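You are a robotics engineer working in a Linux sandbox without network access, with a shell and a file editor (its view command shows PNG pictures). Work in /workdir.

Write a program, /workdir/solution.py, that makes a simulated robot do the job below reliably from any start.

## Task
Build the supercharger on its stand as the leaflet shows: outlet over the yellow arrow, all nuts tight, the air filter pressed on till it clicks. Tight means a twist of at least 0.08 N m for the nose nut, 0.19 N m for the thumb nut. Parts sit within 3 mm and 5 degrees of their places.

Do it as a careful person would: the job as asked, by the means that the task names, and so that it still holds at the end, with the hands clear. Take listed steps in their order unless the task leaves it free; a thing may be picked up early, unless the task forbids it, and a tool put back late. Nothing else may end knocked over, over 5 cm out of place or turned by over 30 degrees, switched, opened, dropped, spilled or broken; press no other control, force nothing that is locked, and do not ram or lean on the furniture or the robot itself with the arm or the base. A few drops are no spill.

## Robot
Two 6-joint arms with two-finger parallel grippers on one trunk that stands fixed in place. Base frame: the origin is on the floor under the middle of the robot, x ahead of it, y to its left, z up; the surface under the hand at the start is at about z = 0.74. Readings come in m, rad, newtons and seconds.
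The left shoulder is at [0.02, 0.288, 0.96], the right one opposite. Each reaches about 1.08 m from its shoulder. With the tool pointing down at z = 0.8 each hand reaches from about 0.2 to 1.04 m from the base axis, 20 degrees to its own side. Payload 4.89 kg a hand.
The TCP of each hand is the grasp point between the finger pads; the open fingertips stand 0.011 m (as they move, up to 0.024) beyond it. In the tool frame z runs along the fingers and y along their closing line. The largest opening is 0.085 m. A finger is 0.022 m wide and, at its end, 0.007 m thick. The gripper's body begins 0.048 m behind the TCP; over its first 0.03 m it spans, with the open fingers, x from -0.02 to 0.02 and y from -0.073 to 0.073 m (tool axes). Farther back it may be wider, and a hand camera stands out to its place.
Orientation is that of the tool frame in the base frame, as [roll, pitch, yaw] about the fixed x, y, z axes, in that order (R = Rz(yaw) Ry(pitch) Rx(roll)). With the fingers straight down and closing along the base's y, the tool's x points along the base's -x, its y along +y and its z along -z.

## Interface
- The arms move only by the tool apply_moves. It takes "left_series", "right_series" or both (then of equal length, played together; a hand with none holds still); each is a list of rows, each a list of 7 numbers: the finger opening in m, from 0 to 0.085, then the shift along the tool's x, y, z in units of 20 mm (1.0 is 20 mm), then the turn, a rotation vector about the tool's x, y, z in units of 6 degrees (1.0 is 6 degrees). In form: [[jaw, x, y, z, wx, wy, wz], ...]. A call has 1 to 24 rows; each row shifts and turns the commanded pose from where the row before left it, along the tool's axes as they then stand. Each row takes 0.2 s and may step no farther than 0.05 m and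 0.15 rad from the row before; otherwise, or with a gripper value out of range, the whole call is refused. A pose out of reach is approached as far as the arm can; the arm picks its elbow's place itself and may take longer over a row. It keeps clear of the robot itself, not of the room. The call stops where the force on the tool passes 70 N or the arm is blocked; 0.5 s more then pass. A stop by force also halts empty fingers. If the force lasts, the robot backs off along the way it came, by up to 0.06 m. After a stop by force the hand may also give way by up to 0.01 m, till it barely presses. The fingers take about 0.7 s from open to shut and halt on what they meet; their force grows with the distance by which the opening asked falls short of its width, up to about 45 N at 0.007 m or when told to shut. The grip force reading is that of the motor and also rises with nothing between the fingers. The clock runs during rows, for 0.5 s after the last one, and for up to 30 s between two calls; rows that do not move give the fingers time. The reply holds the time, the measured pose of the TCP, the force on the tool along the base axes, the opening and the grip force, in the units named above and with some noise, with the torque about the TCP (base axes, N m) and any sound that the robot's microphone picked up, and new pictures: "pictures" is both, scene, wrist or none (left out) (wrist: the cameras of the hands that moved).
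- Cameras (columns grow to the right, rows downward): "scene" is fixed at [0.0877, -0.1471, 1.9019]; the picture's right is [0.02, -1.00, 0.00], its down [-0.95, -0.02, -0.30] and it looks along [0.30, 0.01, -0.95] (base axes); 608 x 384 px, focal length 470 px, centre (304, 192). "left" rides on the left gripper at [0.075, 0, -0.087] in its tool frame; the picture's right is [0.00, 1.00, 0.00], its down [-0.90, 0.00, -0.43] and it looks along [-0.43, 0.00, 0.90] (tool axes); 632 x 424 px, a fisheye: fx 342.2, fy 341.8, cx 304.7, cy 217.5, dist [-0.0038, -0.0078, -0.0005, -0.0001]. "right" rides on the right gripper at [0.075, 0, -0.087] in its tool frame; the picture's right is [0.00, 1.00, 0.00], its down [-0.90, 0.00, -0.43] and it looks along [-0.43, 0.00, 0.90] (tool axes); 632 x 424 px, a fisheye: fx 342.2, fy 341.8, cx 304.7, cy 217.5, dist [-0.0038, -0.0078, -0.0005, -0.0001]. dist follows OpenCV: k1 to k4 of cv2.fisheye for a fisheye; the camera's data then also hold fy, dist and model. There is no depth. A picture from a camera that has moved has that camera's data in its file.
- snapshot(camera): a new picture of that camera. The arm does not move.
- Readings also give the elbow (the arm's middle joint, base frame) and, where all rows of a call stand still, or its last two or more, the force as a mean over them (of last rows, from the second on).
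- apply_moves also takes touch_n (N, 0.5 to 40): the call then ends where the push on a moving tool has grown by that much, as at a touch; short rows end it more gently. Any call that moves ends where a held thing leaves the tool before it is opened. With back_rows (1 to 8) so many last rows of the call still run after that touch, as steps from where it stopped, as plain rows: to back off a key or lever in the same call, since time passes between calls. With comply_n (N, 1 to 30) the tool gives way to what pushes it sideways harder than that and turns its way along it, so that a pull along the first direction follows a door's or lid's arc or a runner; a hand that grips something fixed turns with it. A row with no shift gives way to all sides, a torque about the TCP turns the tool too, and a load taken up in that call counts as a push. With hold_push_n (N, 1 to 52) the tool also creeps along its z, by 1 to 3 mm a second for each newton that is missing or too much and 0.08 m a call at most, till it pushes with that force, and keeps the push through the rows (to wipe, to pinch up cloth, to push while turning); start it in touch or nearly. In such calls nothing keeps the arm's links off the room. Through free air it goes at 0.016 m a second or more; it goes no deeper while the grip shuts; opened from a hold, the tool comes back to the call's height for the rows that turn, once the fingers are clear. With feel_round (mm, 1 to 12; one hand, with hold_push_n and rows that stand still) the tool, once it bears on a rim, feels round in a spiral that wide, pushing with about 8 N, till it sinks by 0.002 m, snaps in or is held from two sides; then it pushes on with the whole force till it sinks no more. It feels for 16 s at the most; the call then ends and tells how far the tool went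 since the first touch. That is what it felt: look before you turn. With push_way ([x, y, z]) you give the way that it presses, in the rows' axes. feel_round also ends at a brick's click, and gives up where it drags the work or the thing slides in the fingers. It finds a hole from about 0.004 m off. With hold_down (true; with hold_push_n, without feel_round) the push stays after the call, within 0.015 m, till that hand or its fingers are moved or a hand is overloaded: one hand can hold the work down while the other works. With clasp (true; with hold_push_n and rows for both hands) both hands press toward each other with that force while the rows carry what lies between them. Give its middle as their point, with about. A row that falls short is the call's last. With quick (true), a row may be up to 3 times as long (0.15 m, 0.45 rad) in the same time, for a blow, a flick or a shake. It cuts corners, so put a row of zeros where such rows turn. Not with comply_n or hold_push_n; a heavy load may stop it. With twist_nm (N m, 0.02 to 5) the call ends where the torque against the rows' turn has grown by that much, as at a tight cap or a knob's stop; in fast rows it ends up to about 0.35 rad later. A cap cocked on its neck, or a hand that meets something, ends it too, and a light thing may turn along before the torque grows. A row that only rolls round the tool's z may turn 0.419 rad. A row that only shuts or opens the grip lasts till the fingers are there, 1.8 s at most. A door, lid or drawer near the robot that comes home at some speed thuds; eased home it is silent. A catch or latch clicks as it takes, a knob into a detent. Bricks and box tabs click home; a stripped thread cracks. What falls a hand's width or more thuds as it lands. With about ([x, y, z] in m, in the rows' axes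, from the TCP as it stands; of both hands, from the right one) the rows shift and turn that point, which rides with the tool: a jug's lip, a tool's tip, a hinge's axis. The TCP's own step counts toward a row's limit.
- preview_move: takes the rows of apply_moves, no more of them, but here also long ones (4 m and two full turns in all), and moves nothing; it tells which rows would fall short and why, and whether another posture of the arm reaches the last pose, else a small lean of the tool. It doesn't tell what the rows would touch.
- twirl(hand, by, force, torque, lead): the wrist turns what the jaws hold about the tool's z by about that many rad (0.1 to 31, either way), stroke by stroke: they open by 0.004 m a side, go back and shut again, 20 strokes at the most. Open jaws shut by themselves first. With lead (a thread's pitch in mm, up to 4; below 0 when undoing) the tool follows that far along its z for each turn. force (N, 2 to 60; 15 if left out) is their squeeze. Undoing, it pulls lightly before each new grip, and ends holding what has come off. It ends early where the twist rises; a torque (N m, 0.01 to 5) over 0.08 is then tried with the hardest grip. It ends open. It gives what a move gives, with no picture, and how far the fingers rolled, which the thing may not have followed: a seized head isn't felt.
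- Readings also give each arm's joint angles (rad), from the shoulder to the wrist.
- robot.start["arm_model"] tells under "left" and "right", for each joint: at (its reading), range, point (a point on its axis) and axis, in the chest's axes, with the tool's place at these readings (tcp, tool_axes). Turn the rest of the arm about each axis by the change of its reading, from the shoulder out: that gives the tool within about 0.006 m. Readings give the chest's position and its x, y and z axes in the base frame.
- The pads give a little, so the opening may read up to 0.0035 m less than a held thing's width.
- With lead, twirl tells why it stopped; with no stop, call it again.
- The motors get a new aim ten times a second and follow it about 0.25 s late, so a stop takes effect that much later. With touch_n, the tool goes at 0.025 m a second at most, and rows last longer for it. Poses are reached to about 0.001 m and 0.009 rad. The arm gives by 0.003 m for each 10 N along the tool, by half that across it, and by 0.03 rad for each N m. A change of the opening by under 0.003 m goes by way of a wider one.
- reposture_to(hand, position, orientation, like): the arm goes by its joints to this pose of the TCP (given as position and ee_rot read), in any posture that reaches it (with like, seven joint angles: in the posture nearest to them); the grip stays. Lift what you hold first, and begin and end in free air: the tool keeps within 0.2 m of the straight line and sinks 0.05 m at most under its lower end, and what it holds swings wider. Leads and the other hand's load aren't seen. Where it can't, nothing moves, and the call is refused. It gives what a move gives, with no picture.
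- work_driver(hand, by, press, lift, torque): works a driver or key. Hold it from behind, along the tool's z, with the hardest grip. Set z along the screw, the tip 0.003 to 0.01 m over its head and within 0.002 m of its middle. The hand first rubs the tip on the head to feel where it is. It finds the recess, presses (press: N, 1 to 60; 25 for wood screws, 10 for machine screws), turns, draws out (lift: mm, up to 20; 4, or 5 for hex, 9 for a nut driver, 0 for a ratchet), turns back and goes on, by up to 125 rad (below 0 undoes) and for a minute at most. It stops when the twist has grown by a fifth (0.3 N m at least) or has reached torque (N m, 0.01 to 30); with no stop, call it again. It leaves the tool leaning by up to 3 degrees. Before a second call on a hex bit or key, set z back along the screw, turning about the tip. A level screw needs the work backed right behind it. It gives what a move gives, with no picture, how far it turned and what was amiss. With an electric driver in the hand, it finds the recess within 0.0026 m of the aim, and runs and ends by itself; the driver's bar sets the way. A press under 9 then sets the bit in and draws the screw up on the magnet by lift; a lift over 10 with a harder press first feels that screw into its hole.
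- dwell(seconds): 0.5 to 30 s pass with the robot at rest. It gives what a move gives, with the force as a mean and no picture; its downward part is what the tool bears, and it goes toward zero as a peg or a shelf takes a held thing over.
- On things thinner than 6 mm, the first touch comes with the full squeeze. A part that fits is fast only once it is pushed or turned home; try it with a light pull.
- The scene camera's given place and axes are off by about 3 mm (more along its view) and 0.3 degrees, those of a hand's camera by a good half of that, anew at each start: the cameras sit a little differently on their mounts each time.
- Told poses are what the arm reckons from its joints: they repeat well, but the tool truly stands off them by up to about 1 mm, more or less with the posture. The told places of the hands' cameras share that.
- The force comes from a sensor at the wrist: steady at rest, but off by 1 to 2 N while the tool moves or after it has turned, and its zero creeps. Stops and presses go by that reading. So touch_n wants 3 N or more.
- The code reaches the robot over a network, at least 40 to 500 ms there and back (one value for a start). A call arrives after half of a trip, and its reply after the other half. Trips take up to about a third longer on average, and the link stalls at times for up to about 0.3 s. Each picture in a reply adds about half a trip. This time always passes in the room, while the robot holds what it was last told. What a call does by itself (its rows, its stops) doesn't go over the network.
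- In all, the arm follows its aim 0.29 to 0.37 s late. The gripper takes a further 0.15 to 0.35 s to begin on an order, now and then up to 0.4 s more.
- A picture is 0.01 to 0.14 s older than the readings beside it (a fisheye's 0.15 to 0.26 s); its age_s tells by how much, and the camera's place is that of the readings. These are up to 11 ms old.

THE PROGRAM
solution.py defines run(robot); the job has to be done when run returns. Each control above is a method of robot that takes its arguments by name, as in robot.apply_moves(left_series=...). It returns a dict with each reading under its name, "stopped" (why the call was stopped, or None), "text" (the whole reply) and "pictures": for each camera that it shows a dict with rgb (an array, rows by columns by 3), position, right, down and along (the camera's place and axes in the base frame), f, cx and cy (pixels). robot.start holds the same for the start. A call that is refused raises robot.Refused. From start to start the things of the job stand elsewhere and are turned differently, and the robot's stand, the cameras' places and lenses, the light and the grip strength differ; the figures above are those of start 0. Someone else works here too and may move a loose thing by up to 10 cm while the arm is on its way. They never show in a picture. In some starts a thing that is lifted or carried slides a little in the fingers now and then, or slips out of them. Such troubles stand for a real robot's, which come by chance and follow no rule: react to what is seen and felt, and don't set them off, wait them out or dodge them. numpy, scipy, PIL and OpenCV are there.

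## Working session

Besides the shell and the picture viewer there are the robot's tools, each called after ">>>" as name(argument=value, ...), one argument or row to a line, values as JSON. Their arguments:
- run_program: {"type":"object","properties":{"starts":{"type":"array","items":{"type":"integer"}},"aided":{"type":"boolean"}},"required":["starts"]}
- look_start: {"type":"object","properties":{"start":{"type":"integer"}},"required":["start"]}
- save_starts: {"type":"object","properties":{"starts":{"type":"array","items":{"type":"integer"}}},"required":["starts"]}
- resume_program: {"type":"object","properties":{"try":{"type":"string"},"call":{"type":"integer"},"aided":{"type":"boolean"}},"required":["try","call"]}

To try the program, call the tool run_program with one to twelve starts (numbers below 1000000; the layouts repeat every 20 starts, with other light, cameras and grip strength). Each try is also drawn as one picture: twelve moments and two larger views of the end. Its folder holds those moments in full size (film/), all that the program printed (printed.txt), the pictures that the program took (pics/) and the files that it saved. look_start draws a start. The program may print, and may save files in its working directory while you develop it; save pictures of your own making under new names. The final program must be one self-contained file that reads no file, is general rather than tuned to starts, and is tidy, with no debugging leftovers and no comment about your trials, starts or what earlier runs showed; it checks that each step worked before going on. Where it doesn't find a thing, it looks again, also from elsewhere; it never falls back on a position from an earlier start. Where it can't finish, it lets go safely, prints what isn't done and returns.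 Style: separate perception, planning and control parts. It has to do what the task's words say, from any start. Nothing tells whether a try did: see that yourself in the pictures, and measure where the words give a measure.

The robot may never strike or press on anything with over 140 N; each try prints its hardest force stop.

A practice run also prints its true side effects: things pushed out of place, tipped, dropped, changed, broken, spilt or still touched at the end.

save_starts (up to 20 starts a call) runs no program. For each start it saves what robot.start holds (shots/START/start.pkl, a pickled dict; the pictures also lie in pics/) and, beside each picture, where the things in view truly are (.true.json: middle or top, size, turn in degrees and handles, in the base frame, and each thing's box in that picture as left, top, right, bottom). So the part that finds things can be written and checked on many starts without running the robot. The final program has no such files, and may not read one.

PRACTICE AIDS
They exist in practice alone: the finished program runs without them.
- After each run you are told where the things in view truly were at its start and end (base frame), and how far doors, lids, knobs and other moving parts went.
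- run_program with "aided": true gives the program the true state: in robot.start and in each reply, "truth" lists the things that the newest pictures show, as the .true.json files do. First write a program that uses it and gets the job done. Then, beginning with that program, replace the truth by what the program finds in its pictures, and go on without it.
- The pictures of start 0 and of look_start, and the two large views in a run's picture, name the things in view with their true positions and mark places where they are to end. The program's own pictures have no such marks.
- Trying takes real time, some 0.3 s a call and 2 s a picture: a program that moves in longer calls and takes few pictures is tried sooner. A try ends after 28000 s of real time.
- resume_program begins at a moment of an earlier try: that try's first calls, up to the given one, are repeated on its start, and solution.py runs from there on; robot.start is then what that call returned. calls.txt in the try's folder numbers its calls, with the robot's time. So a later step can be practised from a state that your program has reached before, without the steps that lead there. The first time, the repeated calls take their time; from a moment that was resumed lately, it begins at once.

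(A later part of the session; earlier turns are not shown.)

```bash
cd /workdir && ls && cmp solution.py tmp/solution_034.py && echo same && wc -l src/*
```

```text
__pycache__
dev
main.py
mk.sh
pics
runs
shots
solution.py
src
start0
tmp
same
  308 src/00_head.py
  137 src/10_kit.py
  268 src/20_see.py
  284 src/30_bench.py
  430 src/40_plan.py
  230 src/50_control.py
  444 src/60_job.py
 2101 total
```

```bash
cd /workdir && cat src/10_kit.py && cat src/20_see.py
```

```text
# ======================================================================
# The kit and the hand (sizes in millimetres)
# ======================================================================

QUARTERS = np.arange(4) * 90 * DEG
STUDS = [71 * heading(angle) for angle in QUARTERS]
LYING = rot_y(90 * DEG)
HEADFIRST = rot_y(180 * DEG)
BENCH_TOP = 0.74
CRADLE = 3 * MM

STAND = Shape(
    box((-95.1, 95.1), (-95.1, 95.1), (0, 10), "slate", crisp="top"),
    box((-46, -36), (-78, -42), (9, 10.3), "gold", crisp=""),
    box((-76, -62), (-75, -25), (9, 10.3), "gold", crisp=""),
    *[tube(3.7, 10, 13, "grey", crisp="top", at=corner) for corner in grid([-86, 86], [-86, 86], [0])],
    tube(44, 10, 26, "grey", bore=28.8, crisp="top"),
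    tube(28.7, 10, 20, "grey", crisp=""),
    tube(13, 20, 20.6, "copper", bore=9.3, crisp="top"),
    *[box((40, 71), (-9, 9), (10, 26), "grey", crisp="top", axes=rot_z(angle)) for angle in QUARTERS],
    *[tube(10.6, 10, 26, "grey", crisp="top", at=stud) for stud in STUDS],
    *[tube(2.75, 26, 143, "steel", crisp="sides", at=stud) for stud in STUDS],
    *[tube(2.1, 143, 144, "steel", crisp="top", at=stud) for stud in STUDS])
RACK = Shape(
    box((-25, 25), (-23, 177), (0, 8), "grey"),
    tube(16, 8, 22, "grey"),
    *[tube(2.5, 8, 28, "steel", at=(0, 48 + 36 * peg, 0), crisp="") for peg in range(4)])
LEANING = rot_y(-63 * DEG)
LEAFLET = Shape(box((0, 300), (-210, 210), (-2, 0), "grey", crisp="top", axes=LEANING))
LEAFLET_FOOT = Shape(*[box(x, y, (-1, 0), paint, axes=LEANING) for paint, x, y in (
    ("grey", (0, 25), (-210, 210)), ("grey", (25, 150), (-210, -185)), ("grey", (25, 150), (185, 210)),
    ("bench", (-30, 0), (-240, 240)), ("bench", (0, 100), (-240, -210)), ("bench", (0, 100), (210, 240)))])


@dataclass(frozen=True, eq=False)
class Kind:
    """A sort of part: what it looks like and how it is held."""
    name: str
    shape: Shape
    height: float
    radius: float
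    width: float           # between the pads
    hold: float            # height of the fingertips over its foot
    count: int = 1
    symmetry: int = 0      # how often it repeats in a turn; 0 if it is round
    reversible: bool = False
    tapers: bool = False   # it offers no hold higher up


def sort_of(name, solids, height, radius, width, hold, **traits):
    """A Kind, from sizes in millimetres."""
    return Kind(name, Shape(*solids), *mm(height, radius, width, hold), **traits)


ROTOR = sort_of("rotor", [
    tube(11.5, 24, 61, "dark", crisp="sides foot"), tube(9.5, 61, 65, "dark", crisp=""),
    tube(7, 65, 79.3, "steel"), tube(4.9, 0, 132, "steel", crisp="top sides"), tube(2.8, 132, 144, "steel")],
    height=144, radius=12, width=10, hold=105)
STATOR = sort_of("stator", [
    tube(22.6, 0, 5, "copper", bore=13, crisp="foot"), tube(23.8, 5, 45, "dark", crisp="sides"),
    tube(23, 45, 50, "copper", bore=13, crisp="top")],
    height=50, radius=24, width=48, hold=38, reversible=True)
JACKET = sort_of("cooling jacket", [tube(28.9, 0.5, 57.5, "red", bore=24.5)],
                 height=58, radius=29, width=58, hold=48, reversible=True)
SPACER = sort_of("spacer", [tube(6.8, 0.3, 54.6, "black", crisp="outline sides")],
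                 height=55, radius=7, width=13.5, hold=41, count=4, reversible=True)
PLATE = sort_of("back plate", [
    tube(56, 0, 8, "grey", bore=13.2), tube(20, 8, 18, "grey", bore=13.2),
    *[box((50, 66), (-7, 7), (0, 8), "grey", axes=rot_z(angle), crisp="") for angle in QUARTERS],
    *[tube(10, 0.5, 8, "grey ear", bore=4.5, at=stud) for stud in STUDS]],
    height=18, radius=81, width=40, hold=9.5, symmetry=4)
BEARING = sort_of("bearing", [
    tube(13, 0.3, 11.5, "steel", bore=5.3), tube(13, 11, 11.6, "grey", bore=11, crisp=""),
    tube(11, 11, 12, "rose", bore=7.6, crisp="top")],
    height=12, radius=13, width=26, hold=6, reversible=True)
SEAL = sort_of("seal ring", [tube(29, 0, 16, "green", bore=20)],
               height=16, radius=29, width=58, hold=4, reversible=True)
COLLAR = sort_of("shaft collar", [tube(8.4, 0.3, 9.7, "copper", bore=5.2)],
                 height=10, radius=8.5, width=16.5, hold=3, reversible=True)
WHEEL = sort_of("compressor wheel", [
    tube(30, 0, 2.5, "gold"), tube(22, 2.5, 8, "gold", crisp=""), tube(15, 8, 20, "gold", crisp=""),
    tube(8.7, 20, 26.3, "gold", bore=5.1, crisp="top")],
    height=26, radius=30, width=58.5, hold=0.9, tapers=True)
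NOSE_NUT = sort_of("nose nut", [
    tube(8.5, 0, 10.8, "purple", crisp="sides foot"), Ball(8.9 * MM, "purple", Frame(mm(0, 0, 10.8)))],
    height=20, radius=9, width=17.2, hold=3, tapers=True)
VOLUTE = sort_of("volute", [
    tube(54, 0, 30, "steel", crisp=""), tube(38, 30, 44, "grey", bore=22.5, crisp=""),
    tube(25.8, 44, 70, "grey", bore=22.5),
    *[tube(9, 0.5, 30, "steel", bore=4.5, at=stud, crisp="sides foot") for stud in STUDS],
    *[tube(9, 30, 36.7, "grey ear", bore=4.5, at=stud, crisp="top") for stud in STUDS],
    tube(16, 0, 60, "steel", at=(0, -46.5, 20), axes=LYING, crisp="sides"),
    tube(16, 60, 110, "grey pipe", at=(0, -46.5, 20), axes=LYING, crisp="sides top")],
    height=70, radius=81, width=52, hold=47, symmetry=1)
THUMB_NUT = sort_of("thumb nut", [
    tube(6.2, 0, 5.5, "gold", crisp="sides foot"), tube(12.2, 5.5, 16.8, "gold", bore=3.2)],
    height=17, radius=12.5, width=24.8, hold=4, count=4)
COUPLER = sort_of("outlet coupler", [tube(20.5, 0, 46, "blue", bore=16.5)],
                  height=46, radius=20.5, width=40.7, hold=10, reversible=True)
FILTER = sort_of("air filter", [
    tube(29.5, 1, 13, "black"), tube(28, 13, 50, "red", crisp=""), tube(25.9, 50, 54.5, "black")],
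    height=55, radius=30, width=53, hold=32)
PLAINEST_FIRST = [SEAL, NOSE_NUT, COUPLER, PLATE, VOLUTE, WHEEL, JACKET, FILTER, STATOR, THUMB_NUT, BEARING, COLLAR,
                  SPACER, ROTOR]

ROTOR_IN_RACK = Frame(mm(0, 0, 10))
FULL_RACK = Shape(*RACK.solids, *ROTOR.shape.placed(ROTOR_IN_RACK))

WIDEST = 0.085
PALM = 0.048
PAD_HALF_WIDTH = 0.011
CAMERA = mm(75, 0, -87)


def fingertip(opening):
    """How far the fingertips stand beyond the TCP."""
    return np.sqrt(0.05715 ** 2 - (opening / 2 - 0.0049) ** 2) - 0.0325


def fingers(opening_mm):
    """Pads and linkage in the tool's frame."""
    half, tip = opening_mm / 2, fingertip(opening_mm * MM) / MM
    links = [(11, half, half + 7.5, tip - 38, tip), (14, half, half + 20, tip - 45, tip - 34),
             (20, half, half + 32, tip - 66, tip - 41), (20, min(half, 20), 66, -95, -62),
             (14, half, (half + 32 + 66) / 2, -62, tip - 60)]
    return Shape(*[box((-depth, depth), (side * inner, side * outer), (low, high), "black")
                   for side in (-1, 1) for depth, inner, outer, low, high in links])


@lru_cache(maxsize=None)
def hand_points(opening_mm):
    """Points on the fingers, body, camera and wrist in the tool's frame."""
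    near = Shape(*fingers(opening_mm).solids, box((-20, 20), (-45, 45), (-95, -48), "black"))
    far = Shape(tube(45, -300, -78, "black"), box((35, 100), (-25, 25), (-130, -72), "black"))
    return np.vstack([near.shell(5 * MM)[0], far.shell(10 * MM)[0]])


# ======================================================================
# Perception
# ======================================================================

GLANCE = 8      # so few points are tried at each place in the first pass of a search


def ramp(x, zero, one):
    return np.clip((x - zero) / (one - zero), 0, 1)


def paint_maps(rgb):
    """How well each pixel fits each paint, judged against the colour of the bench top."""
    rgb = cv2.GaussianBlur(rgb.astype(np.float32), (0, 0), 0.7)
    log = np.log(rgb + 8)
    redness, yellowness, light = log[..., 0] - log[..., 1], log[..., 1] - log[..., 2], log.max(-1)
    bench = (redness > 0.02) & (redness < 0.35) & (yellowness > 0.12) & (yellowness < 0.6) & (light > np.log(70))
    if not bench.any():
        bench[:] = True
    r, y, v = (channel - np.median(channel[bench]) for channel in (redness, yellowness, light))
    glare = 0.6 * ramp(rgb[..., 0], 225, 250) * ramp(y, -0.25, -0.12)
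    neutral = ramp(y, -0.07, -0.15) * ramp(y, -0.6, -0.45) * ramp(abs(r + 0.1), 0.25, 0.15)
    return {
        "bench": ramp(np.hypot(r, y), 0.1, 0.06) * ramp(v, -0.9, -0.6),
        "black": ramp(v, -1.0, -2.1) * ramp(r, 0.5, 0.3),
        "dark": ramp(v, -0.7, -1.7) * ramp(r, 0.5, 0.3),
        "slate": neutral * ramp(v, 0.15, -0.1) * ramp(v, -1.6, -1.3),
        "grey": neutral * ramp(v, -1.1, -0.6),
        "red": ramp(r, 0.35, 0.6) * ramp(y - 0.3 * r, -0.15, -0.3),
        "copper": np.maximum(ramp(r, 0.08, 0.25) * ramp(y - 0.3 * r, -0.4, -0.25) * ramp(y - r, 0.35, 0.1), glare),
        "rose": ramp(r - 0.42 * y, 0.03, 0.09) * ramp(y - 0.4 * r, 0.0, -0.08) * ramp(v, -0.5, -0.2) * ramp(r, 1, 0.7),
        "gold": np.maximum(ramp(y, 0.15, 0.35) * ramp(y - r, 0.0, 0.2) * ramp(r, -0.3, -0.15), glare),
        "green": ramp(r, -0.25, -0.45) * ramp(y, -0.25, -0.1),
        "blue": ramp(y, -0.5, -0.7) * ramp(r, -0.2, -0.4),
        "purple": ramp(y, -0.4, -0.7) * ramp(r, -0.05, 0.1)}


def told_camera(picture):
    return Frame(np.array(picture["position"]), np.array([picture[k] for k in ("right", "down", "along")]).T)


class View:
    """One picture with its camera; a hand's picture also knows the hand that is in it."""

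    def __init__(self, picture, tool=None, opening=None, mount=Frame()):
        self.picture, self.tool = picture, tool
        self.camera = told_camera(picture).carry(mount)
        self.paints = {name: (255 * image).astype(np.uint8) for name, image in paint_maps(picture["rgb"]).items()}
        self.tones = cv2.GaussianBlur((picture["rgb"].astype(np.float32) / 255) ** 1.2, (0, 0), 0.8)
        self.sight = np.full(picture["rgb"].shape[:2], 2, np.float32)      # how far down from the eye each pixel sees
        if tool:
            self.sight[-20:] = 0
            self.sight = self.without(fingers(round(opening / MM)).placed(tool)).sight

    @property
    def eye(self):
        return self.camera.origin

    def project(self, points, camera=None):
        q = (camera or self.camera).to_local(points)
        lens = self.picture
        if lens.get("model") == "fisheye":
            off_axis = np.hypot(q[..., 0], q[..., 1]) + 1e-12
            angle = np.arctan2(off_axis, q[..., 2])
            scale = angle * np.polyval([*lens["dist"][::-1], 1], np.minimum(angle, 1.5) ** 2) / off_axis
        else:
            scale = 1 / np.maximum(q[..., 2], 1e-6)
        centre = [lens["cx"] - 0.5, lens["cy"] - 0.5]
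        return q[..., :2] * scale[..., None] * [lens["f"], lens.get("fy", lens["f"])] + centre

    @staticmethod
    def sample(image, pixels):
        """The image between its pixels, and zero outside it."""
        table = pixels.reshape(-1, pixels.shape[-2], 2).astype(np.float32)
        values = np.concatenate([cv2.remap(image, table[i:i + 30000], None, cv2.INTER_LINEAR)
                                 for i in range(0, len(table), 30000)])
        return values.reshape(pixels.shape[:-1] + image.shape[2:])

    def paint(self, name, pixels):
        return self.sample(self.paints[name], pixels) / 255

    def remounted(self, mount):
        view = copy(self)
        view.camera = told_camera(self.picture).carry(mount)
        return view

    def behind(self, solids, margin=-MM):
        """This view less what the solids may hide, which is whatever they cover that is lower than their tops."""
        sight = np.full_like(self.sight, 2)
        for hull in sorted((solid.frame.to_world(solid.hull) for solid in solids), key=lambda hull: hull[:, 2].max()):
            outline = cv2.convexHull(self.project(hull).astype(np.int32))
            cv2.fillConvexPoly(sight, outline, max(0, self.eye[2] - hull[:, 2].max() - margin))
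        view = copy(self)
        view.sight = np.minimum(self.sight, cv2.erode(sight, np.ones((7, 7))))
        return view

    def without(self, solids):
        """This view with the given solids blotted out."""
        return self.behind(solids, np.inf)

    def frames(self, points):
        """Which points lie within the picture's borders."""
        pixels = self.project(points)
        return ((pixels > 0) & (pixels < self.sight.shape[::-1])).all(-1)

    def sees(self, pixels, heights):
        return self.sample(self.sight, pixels) > self.eye[2] - heights

    def shows(self, point):
        return self.sees(self.project(point[None]), point[2])[0]


@lru_cache(maxsize=None)
def swatches(shape, slack):
    """For each paint, points on the shape; and points just beside it. All come with their normals.

    A second word after a paint marks a feature that is judged by itself. Bare steel is not judged.
    """
    extent = max(np.ptp(solid.bounds, axis=0).max() for solid in shape.solids)
    step = max(extent / 60, 0.8 * MM)
    skin, skin_normals, paints = shape.shell(step)
    halo, halo_normals, _ = shape.shell(1.5 * step, 3.5 * MM + extent / 50 + slack)
    shuffled = np.random.default_rng(0).permutation
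    patches = {}
    for paint in sorted(set(paints) - {"steel"}):
        chosen = shuffled(np.flatnonzero(paints == paint))
        patches[paint] = skin[chosen], skin_normals[chosen]
    corners = np.vstack([solid.frame.to_world(solid.hull) for solid in shape.solids])
    chosen = shuffled(np.flatnonzero((halo_normals @ corners.T).max(1) < (halo_normals * halo).sum(1) + extent / 20))
    return patches, (halo[chosen], halo_normals[chosen])


def likeness(shape, origins, axes, views, count=200, slack=0.0):
    """For each place, how far the pictures show the shape's paints on it and not beside it (1 at best).

    With slack, a place that is off by about that much still does well. Glossy black faces
    that are seen aslant mirror what is round them, so they count for little.
    """
    patches, halo = swatches(shape, slack)

    def mean_paint(points, normals, paints, weigh, unseen):
        points, normals = points @ axes.T, normals @ axes.T
        total, weight = np.zeros((len(paints), len(origins))), np.zeros(len(origins))
        for view in views:
            near = view.frames(origins + points.mean(0))
            if near.any():
                placed = origins[near, None] + points
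                pixels = view.project(placed)
                share = weigh(unit(view.eye - origins[near] - points.mean(0)) @ normals.T)
                share *= view.sees(pixels, placed[..., 2]) / (share.sum(1, keepdims=True) + 1e-9)
                share *= share.sum(1, keepdims=True)
                weight[near] += share.sum(1)
                total[:, near] += [(share * (view.paint(paint.split()[0], pixels) - unseen)).sum(1) for paint in paints]
        return unseen + total / np.maximum(weight, min(0.15 * len(views), 0.6))

    contrast = np.vstack([mean_paint(points[:count], normals[:count], [paint],
                                     lambda facing: facing.clip(0) ** (3 if paint == "black" else 1), 0)
                          for paint, (points, normals) in patches.items()])
    if count > GLANCE and "bench" not in patches:
        contrast -= mean_paint(halo[0][:2 * count], halo[1][:2 * count], list(patches),
                               lambda facing: np.exp(-(facing / 0.25) ** 2), 1)
    contrast = contrast.clip(0)
    return contrast.mean(0) if slack else (contrast.mean(0) + contrast.min(0)) / 2


def painted_middle(shape):
    return np.mean([points.mean(0) for points, _ in swatches(shape, 0.0)[0].values()], axis=0)


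def climb(shape, frame, views, step, turn):
    """Slides and turns a place on the level to where the likeness is greatest."""
    around = grid(np.arange(-2, 3), np.arange(-2, 3), [0]) / 2
    middle = painted_middle(shape)
    for scale, slack in ((1, step / 2), (1, 0.0), (0.5, 0.0), (0.5, 0.0), (0.2, 0.0)):
        turned = [frame.turned(rot_z(a), frame.to_world(middle)) for a in {0, -turn * scale, turn * scale}]
        scores = np.array([likeness(shape, f.origin + around * step * scale, f.axes, views, 150, slack)
                           for f in turned])
        which, where = np.unravel_index(scores.argmax(), scores.shape)
        frame = turned[which].shifted(around[where] * step * scale)
    return float(scores.max()), frame


def search(shape, rests, spots, step, views, most):
    """The likeliest places of a shape that rests in one of the given ways on one of the spots."""
    if not len(spots) or not views:
        return []
    scores = np.ones((len(rests), len(spots)))
    for count, keep in ((GLANCE, scores.size), (30, 8000), (120, 400))[2 * (scores.size <= 400):]:
        chosen = scores >= max(0.08, np.sort(scores, axis=None)[-min(keep, scores.size)])
        scores[:] = 0
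        for row, rest, short in zip(scores, rests, chosen):
            short = np.flatnonzero(short)
            for some in (short[i:i + 2000] for i in range(0, len(short), 2000)):
                row[some] = likeness(shape, spots[some] + rest.origin, rest.axes, views, count, step / 2)
    found = []
    while len(found) < most and scores.max() > 0.08:
        which, where = np.unravel_index(scores.argmax(), scores.shape)
        score, frame = climb(shape, rests[which].shifted(spots[where]), views, step, 6 * DEG * (len(rests) > 1))
        if len(rests) > 1:
            turned = [rest.shifted(frame.carry(rests[which].inverse).origin) for rest in rests]
            best = max(turned, key=lambda f: likeness(shape, f.origin[None], f.axes, views, 100, step / 2)[0])
            score, frame = max((score, frame), climb(shape, best, views, step / 2, 6 * DEG), key=lambda item: item[0])
        found.append((score, frame))
        scores[:, np.linalg.norm(spots - spots[where], axis=1) < 3 * step] = 0
    return sorted(found, key=lambda item: -item[0])


def trace_edges(view, camera, points, tangents, reach):
    """Looks across each expected edge for a true one: which points show, the normals, and the offsets in pixels."""
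    pixels = view.project(points, camera)
    normals = unit(view.project(points + 0.1 * MM * tangents, camera) - pixels)[:, ::-1] * [1, -1]
    offsets = np.arange(-reach - 1, reach + 1.01, 0.5)
    across = pixels[:, None] + offsets[:, None] * normals[:, None]
    profile = view.sample(view.tones, across)
    slope = np.linalg.norm((profile[:, 2:] - profile[:, :-2]) / (profile.mean(1, keepdims=True) + 0.08), axis=-1)
    before, here, after = slope[:, :-2], slope[:, 1:-1], slope[:, 2:]
    merit = (here >= before) * (here > after) * (here > 0.042) * np.sqrt(here) * np.exp(-(offsets[2:-2] / reach) ** 2)
    best = np.arange(len(points)), merit.argmax(1)
    finer = 0.25 * (after - before)[best] / np.maximum((2 * here - before - after)[best], 1e-6)
    miss = np.where(merit[best] > 0, offsets[2:-2][best[1]] + finer, np.nan)
    return view.sees(across, points[:, 2:]).all(1), pixels, normals, miss


@dataclass(frozen=True)
class Fit:
    frame: Frame
    mount: Frame       # how the camera sits off its told place
    support: float     # share of the expected edges that the pictures show


def fit_edges(shape, frame, views, spread, mount_spread=(0,) * 6, reaches=(5, 3, 2, 2), axes=np.eye(3)):
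    """Moves a shape onto the edges in the pictures.

    The spreads say how far the shape may shift along and turn about the given axes, and the camera likewise.
    """
    spread = np.r_[spread, mount_spread]
    free = np.flatnonzero(spread)
    pivot = Frame(frame.origin, axes)

    def place(x):
        values = np.zeros(12)
        values[free] = x * spread[free]
        return pivot.stepped(values[:6]).carry(pivot.relative(frame)), Frame().stepped(values[6:])

    def residuals(x, traces):
        moved, mount = place(x)
        out = [((view.project(moved.to_world(points), view.camera.carry(mount)) - pixels) * normals).sum(1)
               for view, points, pixels, normals in traces]
        out = [2.5 * np.sign(e) * np.sqrt(np.log1p((e / softness) ** 2) * 30 / max(len(e), 30)) * softness
               for e in out]
        return np.concatenate(out + [x])

    x = np.zeros(len(free))
    outlines = [(view, *shape.edges(frame.to_local(view.eye))) for view in views]
    for reach in reaches:
        moved, mount = place(x)
        softness, traces, misses = reach / 4, [], [[]]
        for view, points, tangents in (outline for outline in outlines if len(outline[1])):
            shown, pixels, normals, miss = trace_edges(view, view.camera.carry(mount), moved.to_world(points),
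                                                       tangents @ moved.axes.T, reach)
            misses.append(miss[shown])
            good = shown & np.isfinite(miss)
            traces.append((view, points[good], (pixels + miss[:, None] * normals)[good], normals[good]))
        x = least_squares(residuals, x, args=(traces,), max_nfev=12).x
    misses = np.concatenate(misses)
    return Fit(*place(x), float((abs(misses) < 1.2).sum() / max(len(misses), 20)))
```

```bash
cd /workdir && cat src/30_bench.py && cat tmp/k3.py tmp/k5.py
```

```text
@dataclass(eq=False)
class Part:
    kind: Kind
    frame: Frame
    merit: float = 1.0     # how well the pictures showed it there
    sure: bool = True      # false after a fall or a mishap, till it has had a close look

    @property
    def middle(self):
        return self.frame.to_world(UP * self.kind.height / 2)

    @property
    def solids(self):
        return self.kind.shape.placed(self.frame)


def turns(count, span=2 * np.pi):
    return [Frame(axes=rot_z(span * i / count)) for i in range(count)]


def resting(kind, axes):
    """The frame of a part that rests with these axes, with its middle over the origin."""
    middle = UP * (kind.height / 2 if abs(axes[2, 2]) > 0.9 else kind.radius)
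    return Frame(middle - axes[:, 2] * kind.height / 2, axes)


def rests(kind, toppled):
    """The ways in which a part is laid out, or may come to rest after a fall, each as a list of its turns."""
    if kind.symmetry:
        return [turns(24 // kind.symmetry, 2 * np.pi / kind.symmetry)]
    lying = [turn.carry(resting(kind, LYING)) for turn in (turns(10, np.pi) if kind.reversible else turns(20))]
    choices = (([Frame()], kind is not ROTOR and (toppled or kind is not COUPLER)),
               (lying, kind is not WHEEL and (toppled or kind in (SPACER, COUPLER))),
               ([resting(kind, HEADFIRST)], toppled and kind in (THUMB_NUT, FILTER)))
    return [ways for ways, possible in choices if possible]


def end_for_end(part):
    """The other way round in which a lying part would show much the same colours."""
    return Part(part.kind, part.frame.turned(rot_z(np.pi), part.frame.to_world(painted_middle(part.kind.shape))))


def measure(part, views, reaches=(6, 3, 2)):
    """A resting part at the place where its edges fit the pictures, with the merit of that sighting."""
    kind = part.kind
    views = [view for view in views if view.shows(part.middle)] or views
    turn = 0.1 if kind.symmetry or not part.frame.upright else 0
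    fit = fit_edges(kind.shape, part.frame, views, [4 * MM, 4 * MM, 0, 0, 0, turn], reaches=reaches)
    colour = likeness(kind.shape, fit.frame.origin[None], fit.frame.axes, views)[0]
    return Part(kind, fit.frame, colour * fit.support)


def centred(part, tool):
    """The frame of a part once the pads have pushed it to midway between them."""
    return part.frame.shifted(-tool.axes[:, 1] * tool.to_local(part.middle)[1])


def pinched(part, view):
    """A resting part as the hand's camera shows it once the pads have shut on it, which may have turned it a little."""
    turn = 0.05 if part.kind.symmetry or not part.frame.upright else 0
    spread = [0.3 * MM, MM, 0, 0, 0, turn]
    fit = fit_edges(part.kind.shape, centred(part, view.tool), [view], spread, axes=rot_z(view.tool.yaw))
    return Part(part.kind, fit.frame)


def edge_length(shape, frame, view):
    """How much edge a shape has in a picture, in no particular unit; seen end on, it has little to be judged by."""
    points, tangents = shape.edges(frame.to_local(view.eye))
    here, ahead = (view.project(frame.to_world(points + way * tangents)) for way in (0, MM))
    return np.linalg.norm(ahead - here, axis=1).sum()


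def seen_grip(kind, grip, view, usual=0.0):
    """How a part sits in the hand by one picture, given how it sat last and the support that its edges had then.

    A picture hardly tells how far off a thing is, so a slide is taken to go downward unless that fits badly.
    """
    level, last = rot_z(view.tool.yaw), view.tool.carry(grip)

    def refit(guess):
        fit = fit_edges(kind.shape, guess, [view], [*mm(0.5, 0.5, 3), 0, 0.04, 0], reaches=(7, 4, 2), axes=level)
        return replace(fit, support=fit.support * min(edge_length(kind.shape, fit.frame, view) / whole, 1))

    fit = fit_edges(kind.shape, last, [view], [*mm(0.2, 0.3, 2), 0, 0.005, 0], reaches=(4, 3, 2), axes=level)
    if fit.support < 0.78 * usual:
        pads, whole = view.tool.to_world(mm(0, 0, 10)), edge_length(kind.shape, last, view)
        fits = [refit(last.turned(level @ rot_y(angle) @ level.T, pads).shifted(-slide * UP))
                for angle in np.arange(-3, 4) * 5 * DEG for slide in mm(0, 5, 10, 16)]
        best = max(fits, key=lambda fit: fit.support - 8 * last.distance_to(fit.frame))
        fit = best if best.support > fit.support + 0.12 else fit
    return replace(fit, frame=view.tool.relative(fit.frame))


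def calibrate(stand, views):
    """The stand's true place and how one hand's camera sits on its mount, from several of its pictures."""
    stand = climb(STAND, stand, views, 8 * MM, 3 * DEG)[1]
    return fit_edges(STAND, stand, views, [5 * MM, 5 * MM, 0.1 * MM, 0, 0, 0.05], [2 * MM] * 3 + [0.003] * 3,
                     reaches=(8, 5, 3, 2, 2))


def find_stand(views):
    """The stand's rough place, or None."""
    spots = grid(np.arange(0.25, 1.1, 0.02), np.arange(-0.6, 0.6, 0.02), [BENCH_TOP])
    found = search(STAND, turns(24), spots, 0.02, views, 3)
    return found[0][1] if found and found[0][0] > 0.25 else None


class Bench:
    """What is known of the things on the bench."""
    BELIEVED = 0.16        # the least merit of a sighting that is the best on the whole bench
    PLAIN = 0.3            # and of one that was only compared with its surroundings
    RANGE = 0.56           # how far from the stand parts are looked for

    def __init__(self, stand):
        self.stand = stand
        self.outline = self.rack = self.leaflet = self.cradle = None
        self.loose, self.seated = [], []
        self.refuted = []      # sightings that a closer look did not bear out
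        self.balked = []       # poses in which a move came to nothing

    @property
    def top(self):
        return self.stand.origin[2]

    def missing(self, kind):
        return kind.count - sum(part.kind is kind for part in self.loose + self.seated)

    def spans(self, points):
        """Whether all the points are over the bench top or in front of it."""
        if self.outline is None:
            return True
        low, high = self.outline.min_bound, self.outline.max_bound
        return bool((points[:, :2] < high).all() and (points[:, 1] > low[1]).all())

    def on_stand(self, part):
        return abs(self.stand.to_local(part.middle)[:2]).max() < STAND.solids[0].bounds[1, 0] + part.kind.radius

    @property
    def fixtures(self):
        return STAND.placed(self.stand) + (RACK.placed(self.rack) if self.rack else [])

    def known_solids(self, but=None):
        """The leaflet and all the parts that were found."""
        solids = LEAFLET.placed(self.leaflet) if self.leaflet else []
        return solids + [solid for part in self.loose + self.seated if part is not but for solid in part.solids]

    def twins(self, part):
        """The solids of the other parts of its kind."""
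        return [solid for other in self.loose + self.seated if other.kind is part.kind and other is not part
                for solid in other.solids]

    def in_front_of(self, part, eye):
        """The solids that may hide some of a part from the eye."""
        far_side = gap(part.middle, eye) + part.kind.radius
        return [solid for solid in self.fixtures + self.known_solids(but=part)
                if np.hypot(*(solid.frame.to_world(solid.hull) - eye)[:, :2].T).min() < far_side]

    def floor(self, spots):
        height = np.full(len(spots), self.top)
        for frame, shape in ((self.stand, STAND), (self.rack, RACK)):
            if frame:
                low, high = shape.solids[0].bounds
                local = frame.to_local(spots)[:, :2]
                height[((local > low[:2]) & (local < high[:2])).all(1)] += high[2]
        return height

    def spots(self, step, near, within, radius=0.0):
        """Places where a thing of that radius could rest, each at the height of what it would rest on."""
        spots = grid(*[near[i] + np.arange(-within, within + step / 2, step) for i in (0, 1)], [self.top])
        spots = spots[(np.hypot(*(spots - near)[:, :2].T) <= within) & (self.outline.find_simplex(spots[:, :2]) >= 0)
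                      & (np.hypot(*(spots - self.stand.origin)[:, :2].T) > 0.04 + 1.2 * radius)]
        if self.leaflet:
            local = self.leaflet.to_local(spots)
            spots = spots[(local[:, 0] < 0) | (abs(local[:, 1]) > 0.21)]
        spots[:, 2] = self.floor(spots)
        return spots

    def find_outline(self, views):
        """The bench top is the largest patch that all pictures show in its colour."""
        ticks = [self.stand.origin[i] + np.arange(-0.7, 0.7, 0.01) for i in (0, 1)]
        cells = grid(*ticks, [self.top]).reshape(len(ticks[0]), -1, 3)
        pixels = [view.project(cells) for view in views]
        bare = sum(view.paint("bench", p) * view.sees(p, self.top) for view, p in zip(views, pixels))
        seen = sum(view.sees(p, self.top) for view, p in zip(views, pixels))
        patch = cv2.morphologyEx((bare > 0.7 * seen + 0.1).astype(np.uint8), cv2.MORPH_OPEN, np.ones((3, 3)))
        _, labels, stats, _ = cv2.connectedComponentsWithStats(patch)
        large = 1 + np.flatnonzero(stats[1:, cv2.CC_STAT_AREA] > 0.2 * stats[1:, cv2.CC_STAT_AREA].max())
        middle, size, angle = cv2.minAreaRect(cells[np.isin(labels, large), :2].astype(np.float32))
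        self.outline = Delaunay(cv2.boxPoints((middle, (size[0] + 0.02, size[1] + 0.02), angle)))

    def find_leaflet(self, views):
        facing_robot = [Frame(axes=rot_z(angle * DEG)) for angle in range(-40, 41, 8)]
        found = search(LEAFLET_FOOT, facing_robot, self.spots(0.02, self.stand.origin, 0.45), 0.02, views, 3)
        if found and found[0][0] > 0.3:
            spread = [10 * MM, 10 * MM, 0, 0, 0, 0.05]
            self.leaflet = fit_edges(LEAFLET, found[0][1], views, spread, reaches=(12, 6, 3)).frame

    def find_rack(self, views, near, within):
        """The rack, and the rotor that stands in it. A known rack is only given up for one with a plain rotor."""
        spots = self.spots(0.012, near, within) * [1, 1, 0] + self.top * UP
        places = [frame for _, frame in search(FULL_RACK, turns(24), spots, 0.012, views, 3)]
        fits = [fit_edges(FULL_RACK, frame, views, [*mm(5, 5), 0, 0, 0, 0.1], reaches=(7, 4, 2)) for frame in places]
        best = max(fits, key=lambda fit: fit.support, default=None)
        if best and best.support > 0.45:
            rotor = Part(ROTOR, best.frame.carry(ROTOR_IN_RACK))
            filled = measure(rotor, views, (2,)).merit > (self.PLAIN if self.rack else self.BELIEVED)
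            self.rack = best.frame if filled or not self.rack else self.rack
            self.loose += [rotor] * bool(filled)

    def sightings(self, kind, views, near, within, toppled):
        """Candidates for parts of a kind, the best first."""
        step = float(np.clip(0.7 * kind.radius, 5 * MM, 15 * MM))
        spots = self.spots(step, near, within, kind.radius)
        if kind is COUPLER:
            spots[:, 2] += CRADLE * (np.hypot(*(spots - self.cradle)[:, :2].T) < 0.02 if self.cradle is not None else 1)
        found = [measure(Part(kind, frame), views) for ways in rests(kind, toppled)
                 for _, frame in search(kind.shape, ways, spots, step, views, self.missing(kind) + 2)]
        found += [measure(end_for_end(part), views) for part in found if not (part.frame.upright or kind.reversible)]
        return sorted(found, key=lambda part: (
            any(other.kind is kind and gap(other.middle, part.middle) < 0.01 for other in self.refuted), -part.merit))

    def take_stock(self, views, near, within, toppled=False, least=BELIEVED):
        """Looks in the pictures for the parts that are missing; what is found is blotted out for the next ones."""
        if self.missing(ROTOR):
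            self.find_rack(views, near, within)
        views = [view.without(self.known_solids()).behind(self.fixtures) for view in views]
        for kind in filter(self.missing, PLAINEST_FIRST):
            bright = [] if kind is SPACER else STAND.placed(self.stand)[1:]
            for part in self.sightings(kind, [view.without(bright) for view in views], near, within, toppled):
                if self.missing(kind) and measure(part, views, (2,)).merit > least:
                    self.loose.append(replace(part, sure=not toppled))
                    views = [view.without(part.solids) for view in views]
                    if kind is COUPLER and self.cradle is None:
                        self.cradle = part.middle

    def forget(self, parts):
        self.refuted += parts
        self.loose[:] = [part for part in self.loose if part not in parts]

    def reconsider(self, part, views):
        """Settles from close pictures where and how a part rests, or forgets it if they do not show it."""
        others = self.twins(part) + [solid for other in self.loose if other is not part for solid in other.solids]
        views = [view.without(others).behind(self.in_front_of(part, view.eye)) for view in views]
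        self.loose.remove(part)
        best = measure(part, views) if views else part
        for _ in range(2):
            near = best.middle
            best = max([best] + self.sightings(part.kind, views, near, 0.03, True), key=lambda seen: seen.merit)
            if gap(best.middle, near) < 0.015:
                break
        (self.loose if best.merit > self.BELIEVED else self.refuted).append(replace(best, sure=True))

    def check(self, part, *views):
        """The part as all the pictures show it, or None if the first one does not show it near its place."""
        views = [view.without(self.twins(part)).behind(self.in_front_of(part, view.eye)) for view in views]
        around = grid(*[np.arange(-12, 13, 2)] * 2, [0]) * MM
        guesses = [part.frame] + [frame for view in views
                                  for _, frame in search(part.kind.shape, [part.frame], around, 2 * MM, [view], 2)]
        found, both = (max((measure(Part(part.kind, frame), some, (4, 3, 2)) for frame in guesses),
                           key=lambda seen: seen.merit * np.interp(gap(seen.middle, part.middle), mm(4, 12), [1, 0.55]))
                       for some in (views[:1], views))
        if found.merit < self.BELIEVED * np.interp(gap(found.middle, part.middle), mm(3, 6), [0.25, 0.75]):
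            return None
        return both if both.merit > 0.7 * found.merit else found

    def seating(self, kind, place, way_out, views):
        """How well the pictures show a part at a place on the stand, and how far it stands off along the way out."""
        assembly = Shape(*STAND.placed(self.stand), *[solid for part in self.seated for solid in part.solids])
        shape = Shape(*kind.shape.solids, among=assembly.placed(place.inverse))
        axes = Rotation.align_vectors([way_out], [UP])[0].as_matrix()
        fit = fit_edges(shape, place, views, [0.3 * MM, 0.3 * MM, 2 * MM, 0, 0, 0], reaches=(4, 3, 2), axes=axes)
        return fit.support, float((fit.frame.origin - place.origin) @ way_out)

    def review(self, view, target):
        """Checks a part and its neighbours against a new picture, and follows those that were moved."""
        around = target.middle
        neighbours = [part for part in self.loose if gap(part.middle, around) < 0.14 and view.shows(part.middle)]
        doubted = [part for part in {target, *neighbours} if not self.check(part, view)]
        self.forget(doubted)
        if doubted:
            self.take_stock([view], around, 0.22, least=self.PLAIN)
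        self.loose += [part for part in doubted if part is not target and self.missing(part.kind)]
exec(open('dev/core.py').read())
import json
def fviews(run):
    out={}
    for f in sorted(glob.glob(f'/workdir/runs/{run}/pics/*.png'),key=lambda f:int(f.split('/')[-1].split('_')[0])):
        if 'scene' in f or '/000_' in f: continue
        out[int(f.split('/')[-1].split('_')[0])]=f
    return out
def fview(f,opening=.085):
    pic=json.load(open(f[:-4]+'.json')); pic=pic.get('camera',pic) if isinstance(pic.get('camera'),dict) else pic; pic['rgb']=cv2.imread(f)[:,:,::-1].copy()
    cam=told_camera(pic); T=Frame(CAMERA,np.array([[0,1,0],[-.9,0,-.43],[-.43,0,.9]]).T/[1,.9974,.9974])
    return View(pic,cam.carry(T.inverse),opening)
exec(open('tmp/k3.py').read())
F=fviews('034_start69'); P=np.array([.433,.091,.753]); ns=sorted(F)[-63:]
V=[(n,fview(F[n])) for n in ns[:30]]; V=[(n,v) for n,v in V if v.shows(P) and np.linalg.norm(v.eye-P)<.5]
SH=Shape(tube(13,0.3,11.7,'grey',bore=11),tube(11,0,12,'rose',bore=7.6,crisp='top foot'),tube(7.6,.3,11.7,'steel',bore=5.3,crisp=''))
best=max((fit_edges(SH,Frame(P,rot_z(a*DEG)).carry(Frame(-LYING[:,2]*.006,LYING)),[v for n,v in V],[.003,.003,0,0,0,.1]) for a in range(0,180,15)),key=lambda f:f.support)
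print(best.support,best.frame.axes[:,2],best.frame.to_world(UP*.006)*1e3)
pat,halo=swatches(SH,0.)
for n,v in V:
    f=fit_edges(SH,best.frame,[v],[.002,.002,0,0,0,.01]); out='%d sup %.2f '%(n,f.support)
    rgb=cv2.GaussianBlur(v.picture['rgb'].astype(np.float32),(0,0),.7); log=np.log(rgb+8); ch=np.stack([log[...,0]-log[...,1],log[...,1]-log[...,2],log.max(-1)],-1)
    ch=ch-np.median(ch[v.paints['bench']>200],axis=0)
    for nm,(p,nr) in pat.items():
        w=(nr@f.frame.axes.T@unit(v.eye-P)).clip(0); px=v.project(f.frame.to_world(p))
        if w.sum()<1e-6: continue
        out+='| %s face %.2f ryv %s '%(nm,w.mean(),(View.sample(ch.astype(np.float32),px)*w[:,None]).sum(0).__truediv__(w.sum()).round(2).tolist())+' '.join('%s %.2f'%(q,(v.paint(q,px)*w).sum()/w.sum()) for q in ('grey','rose','copper','dark'))
    print(out)
```

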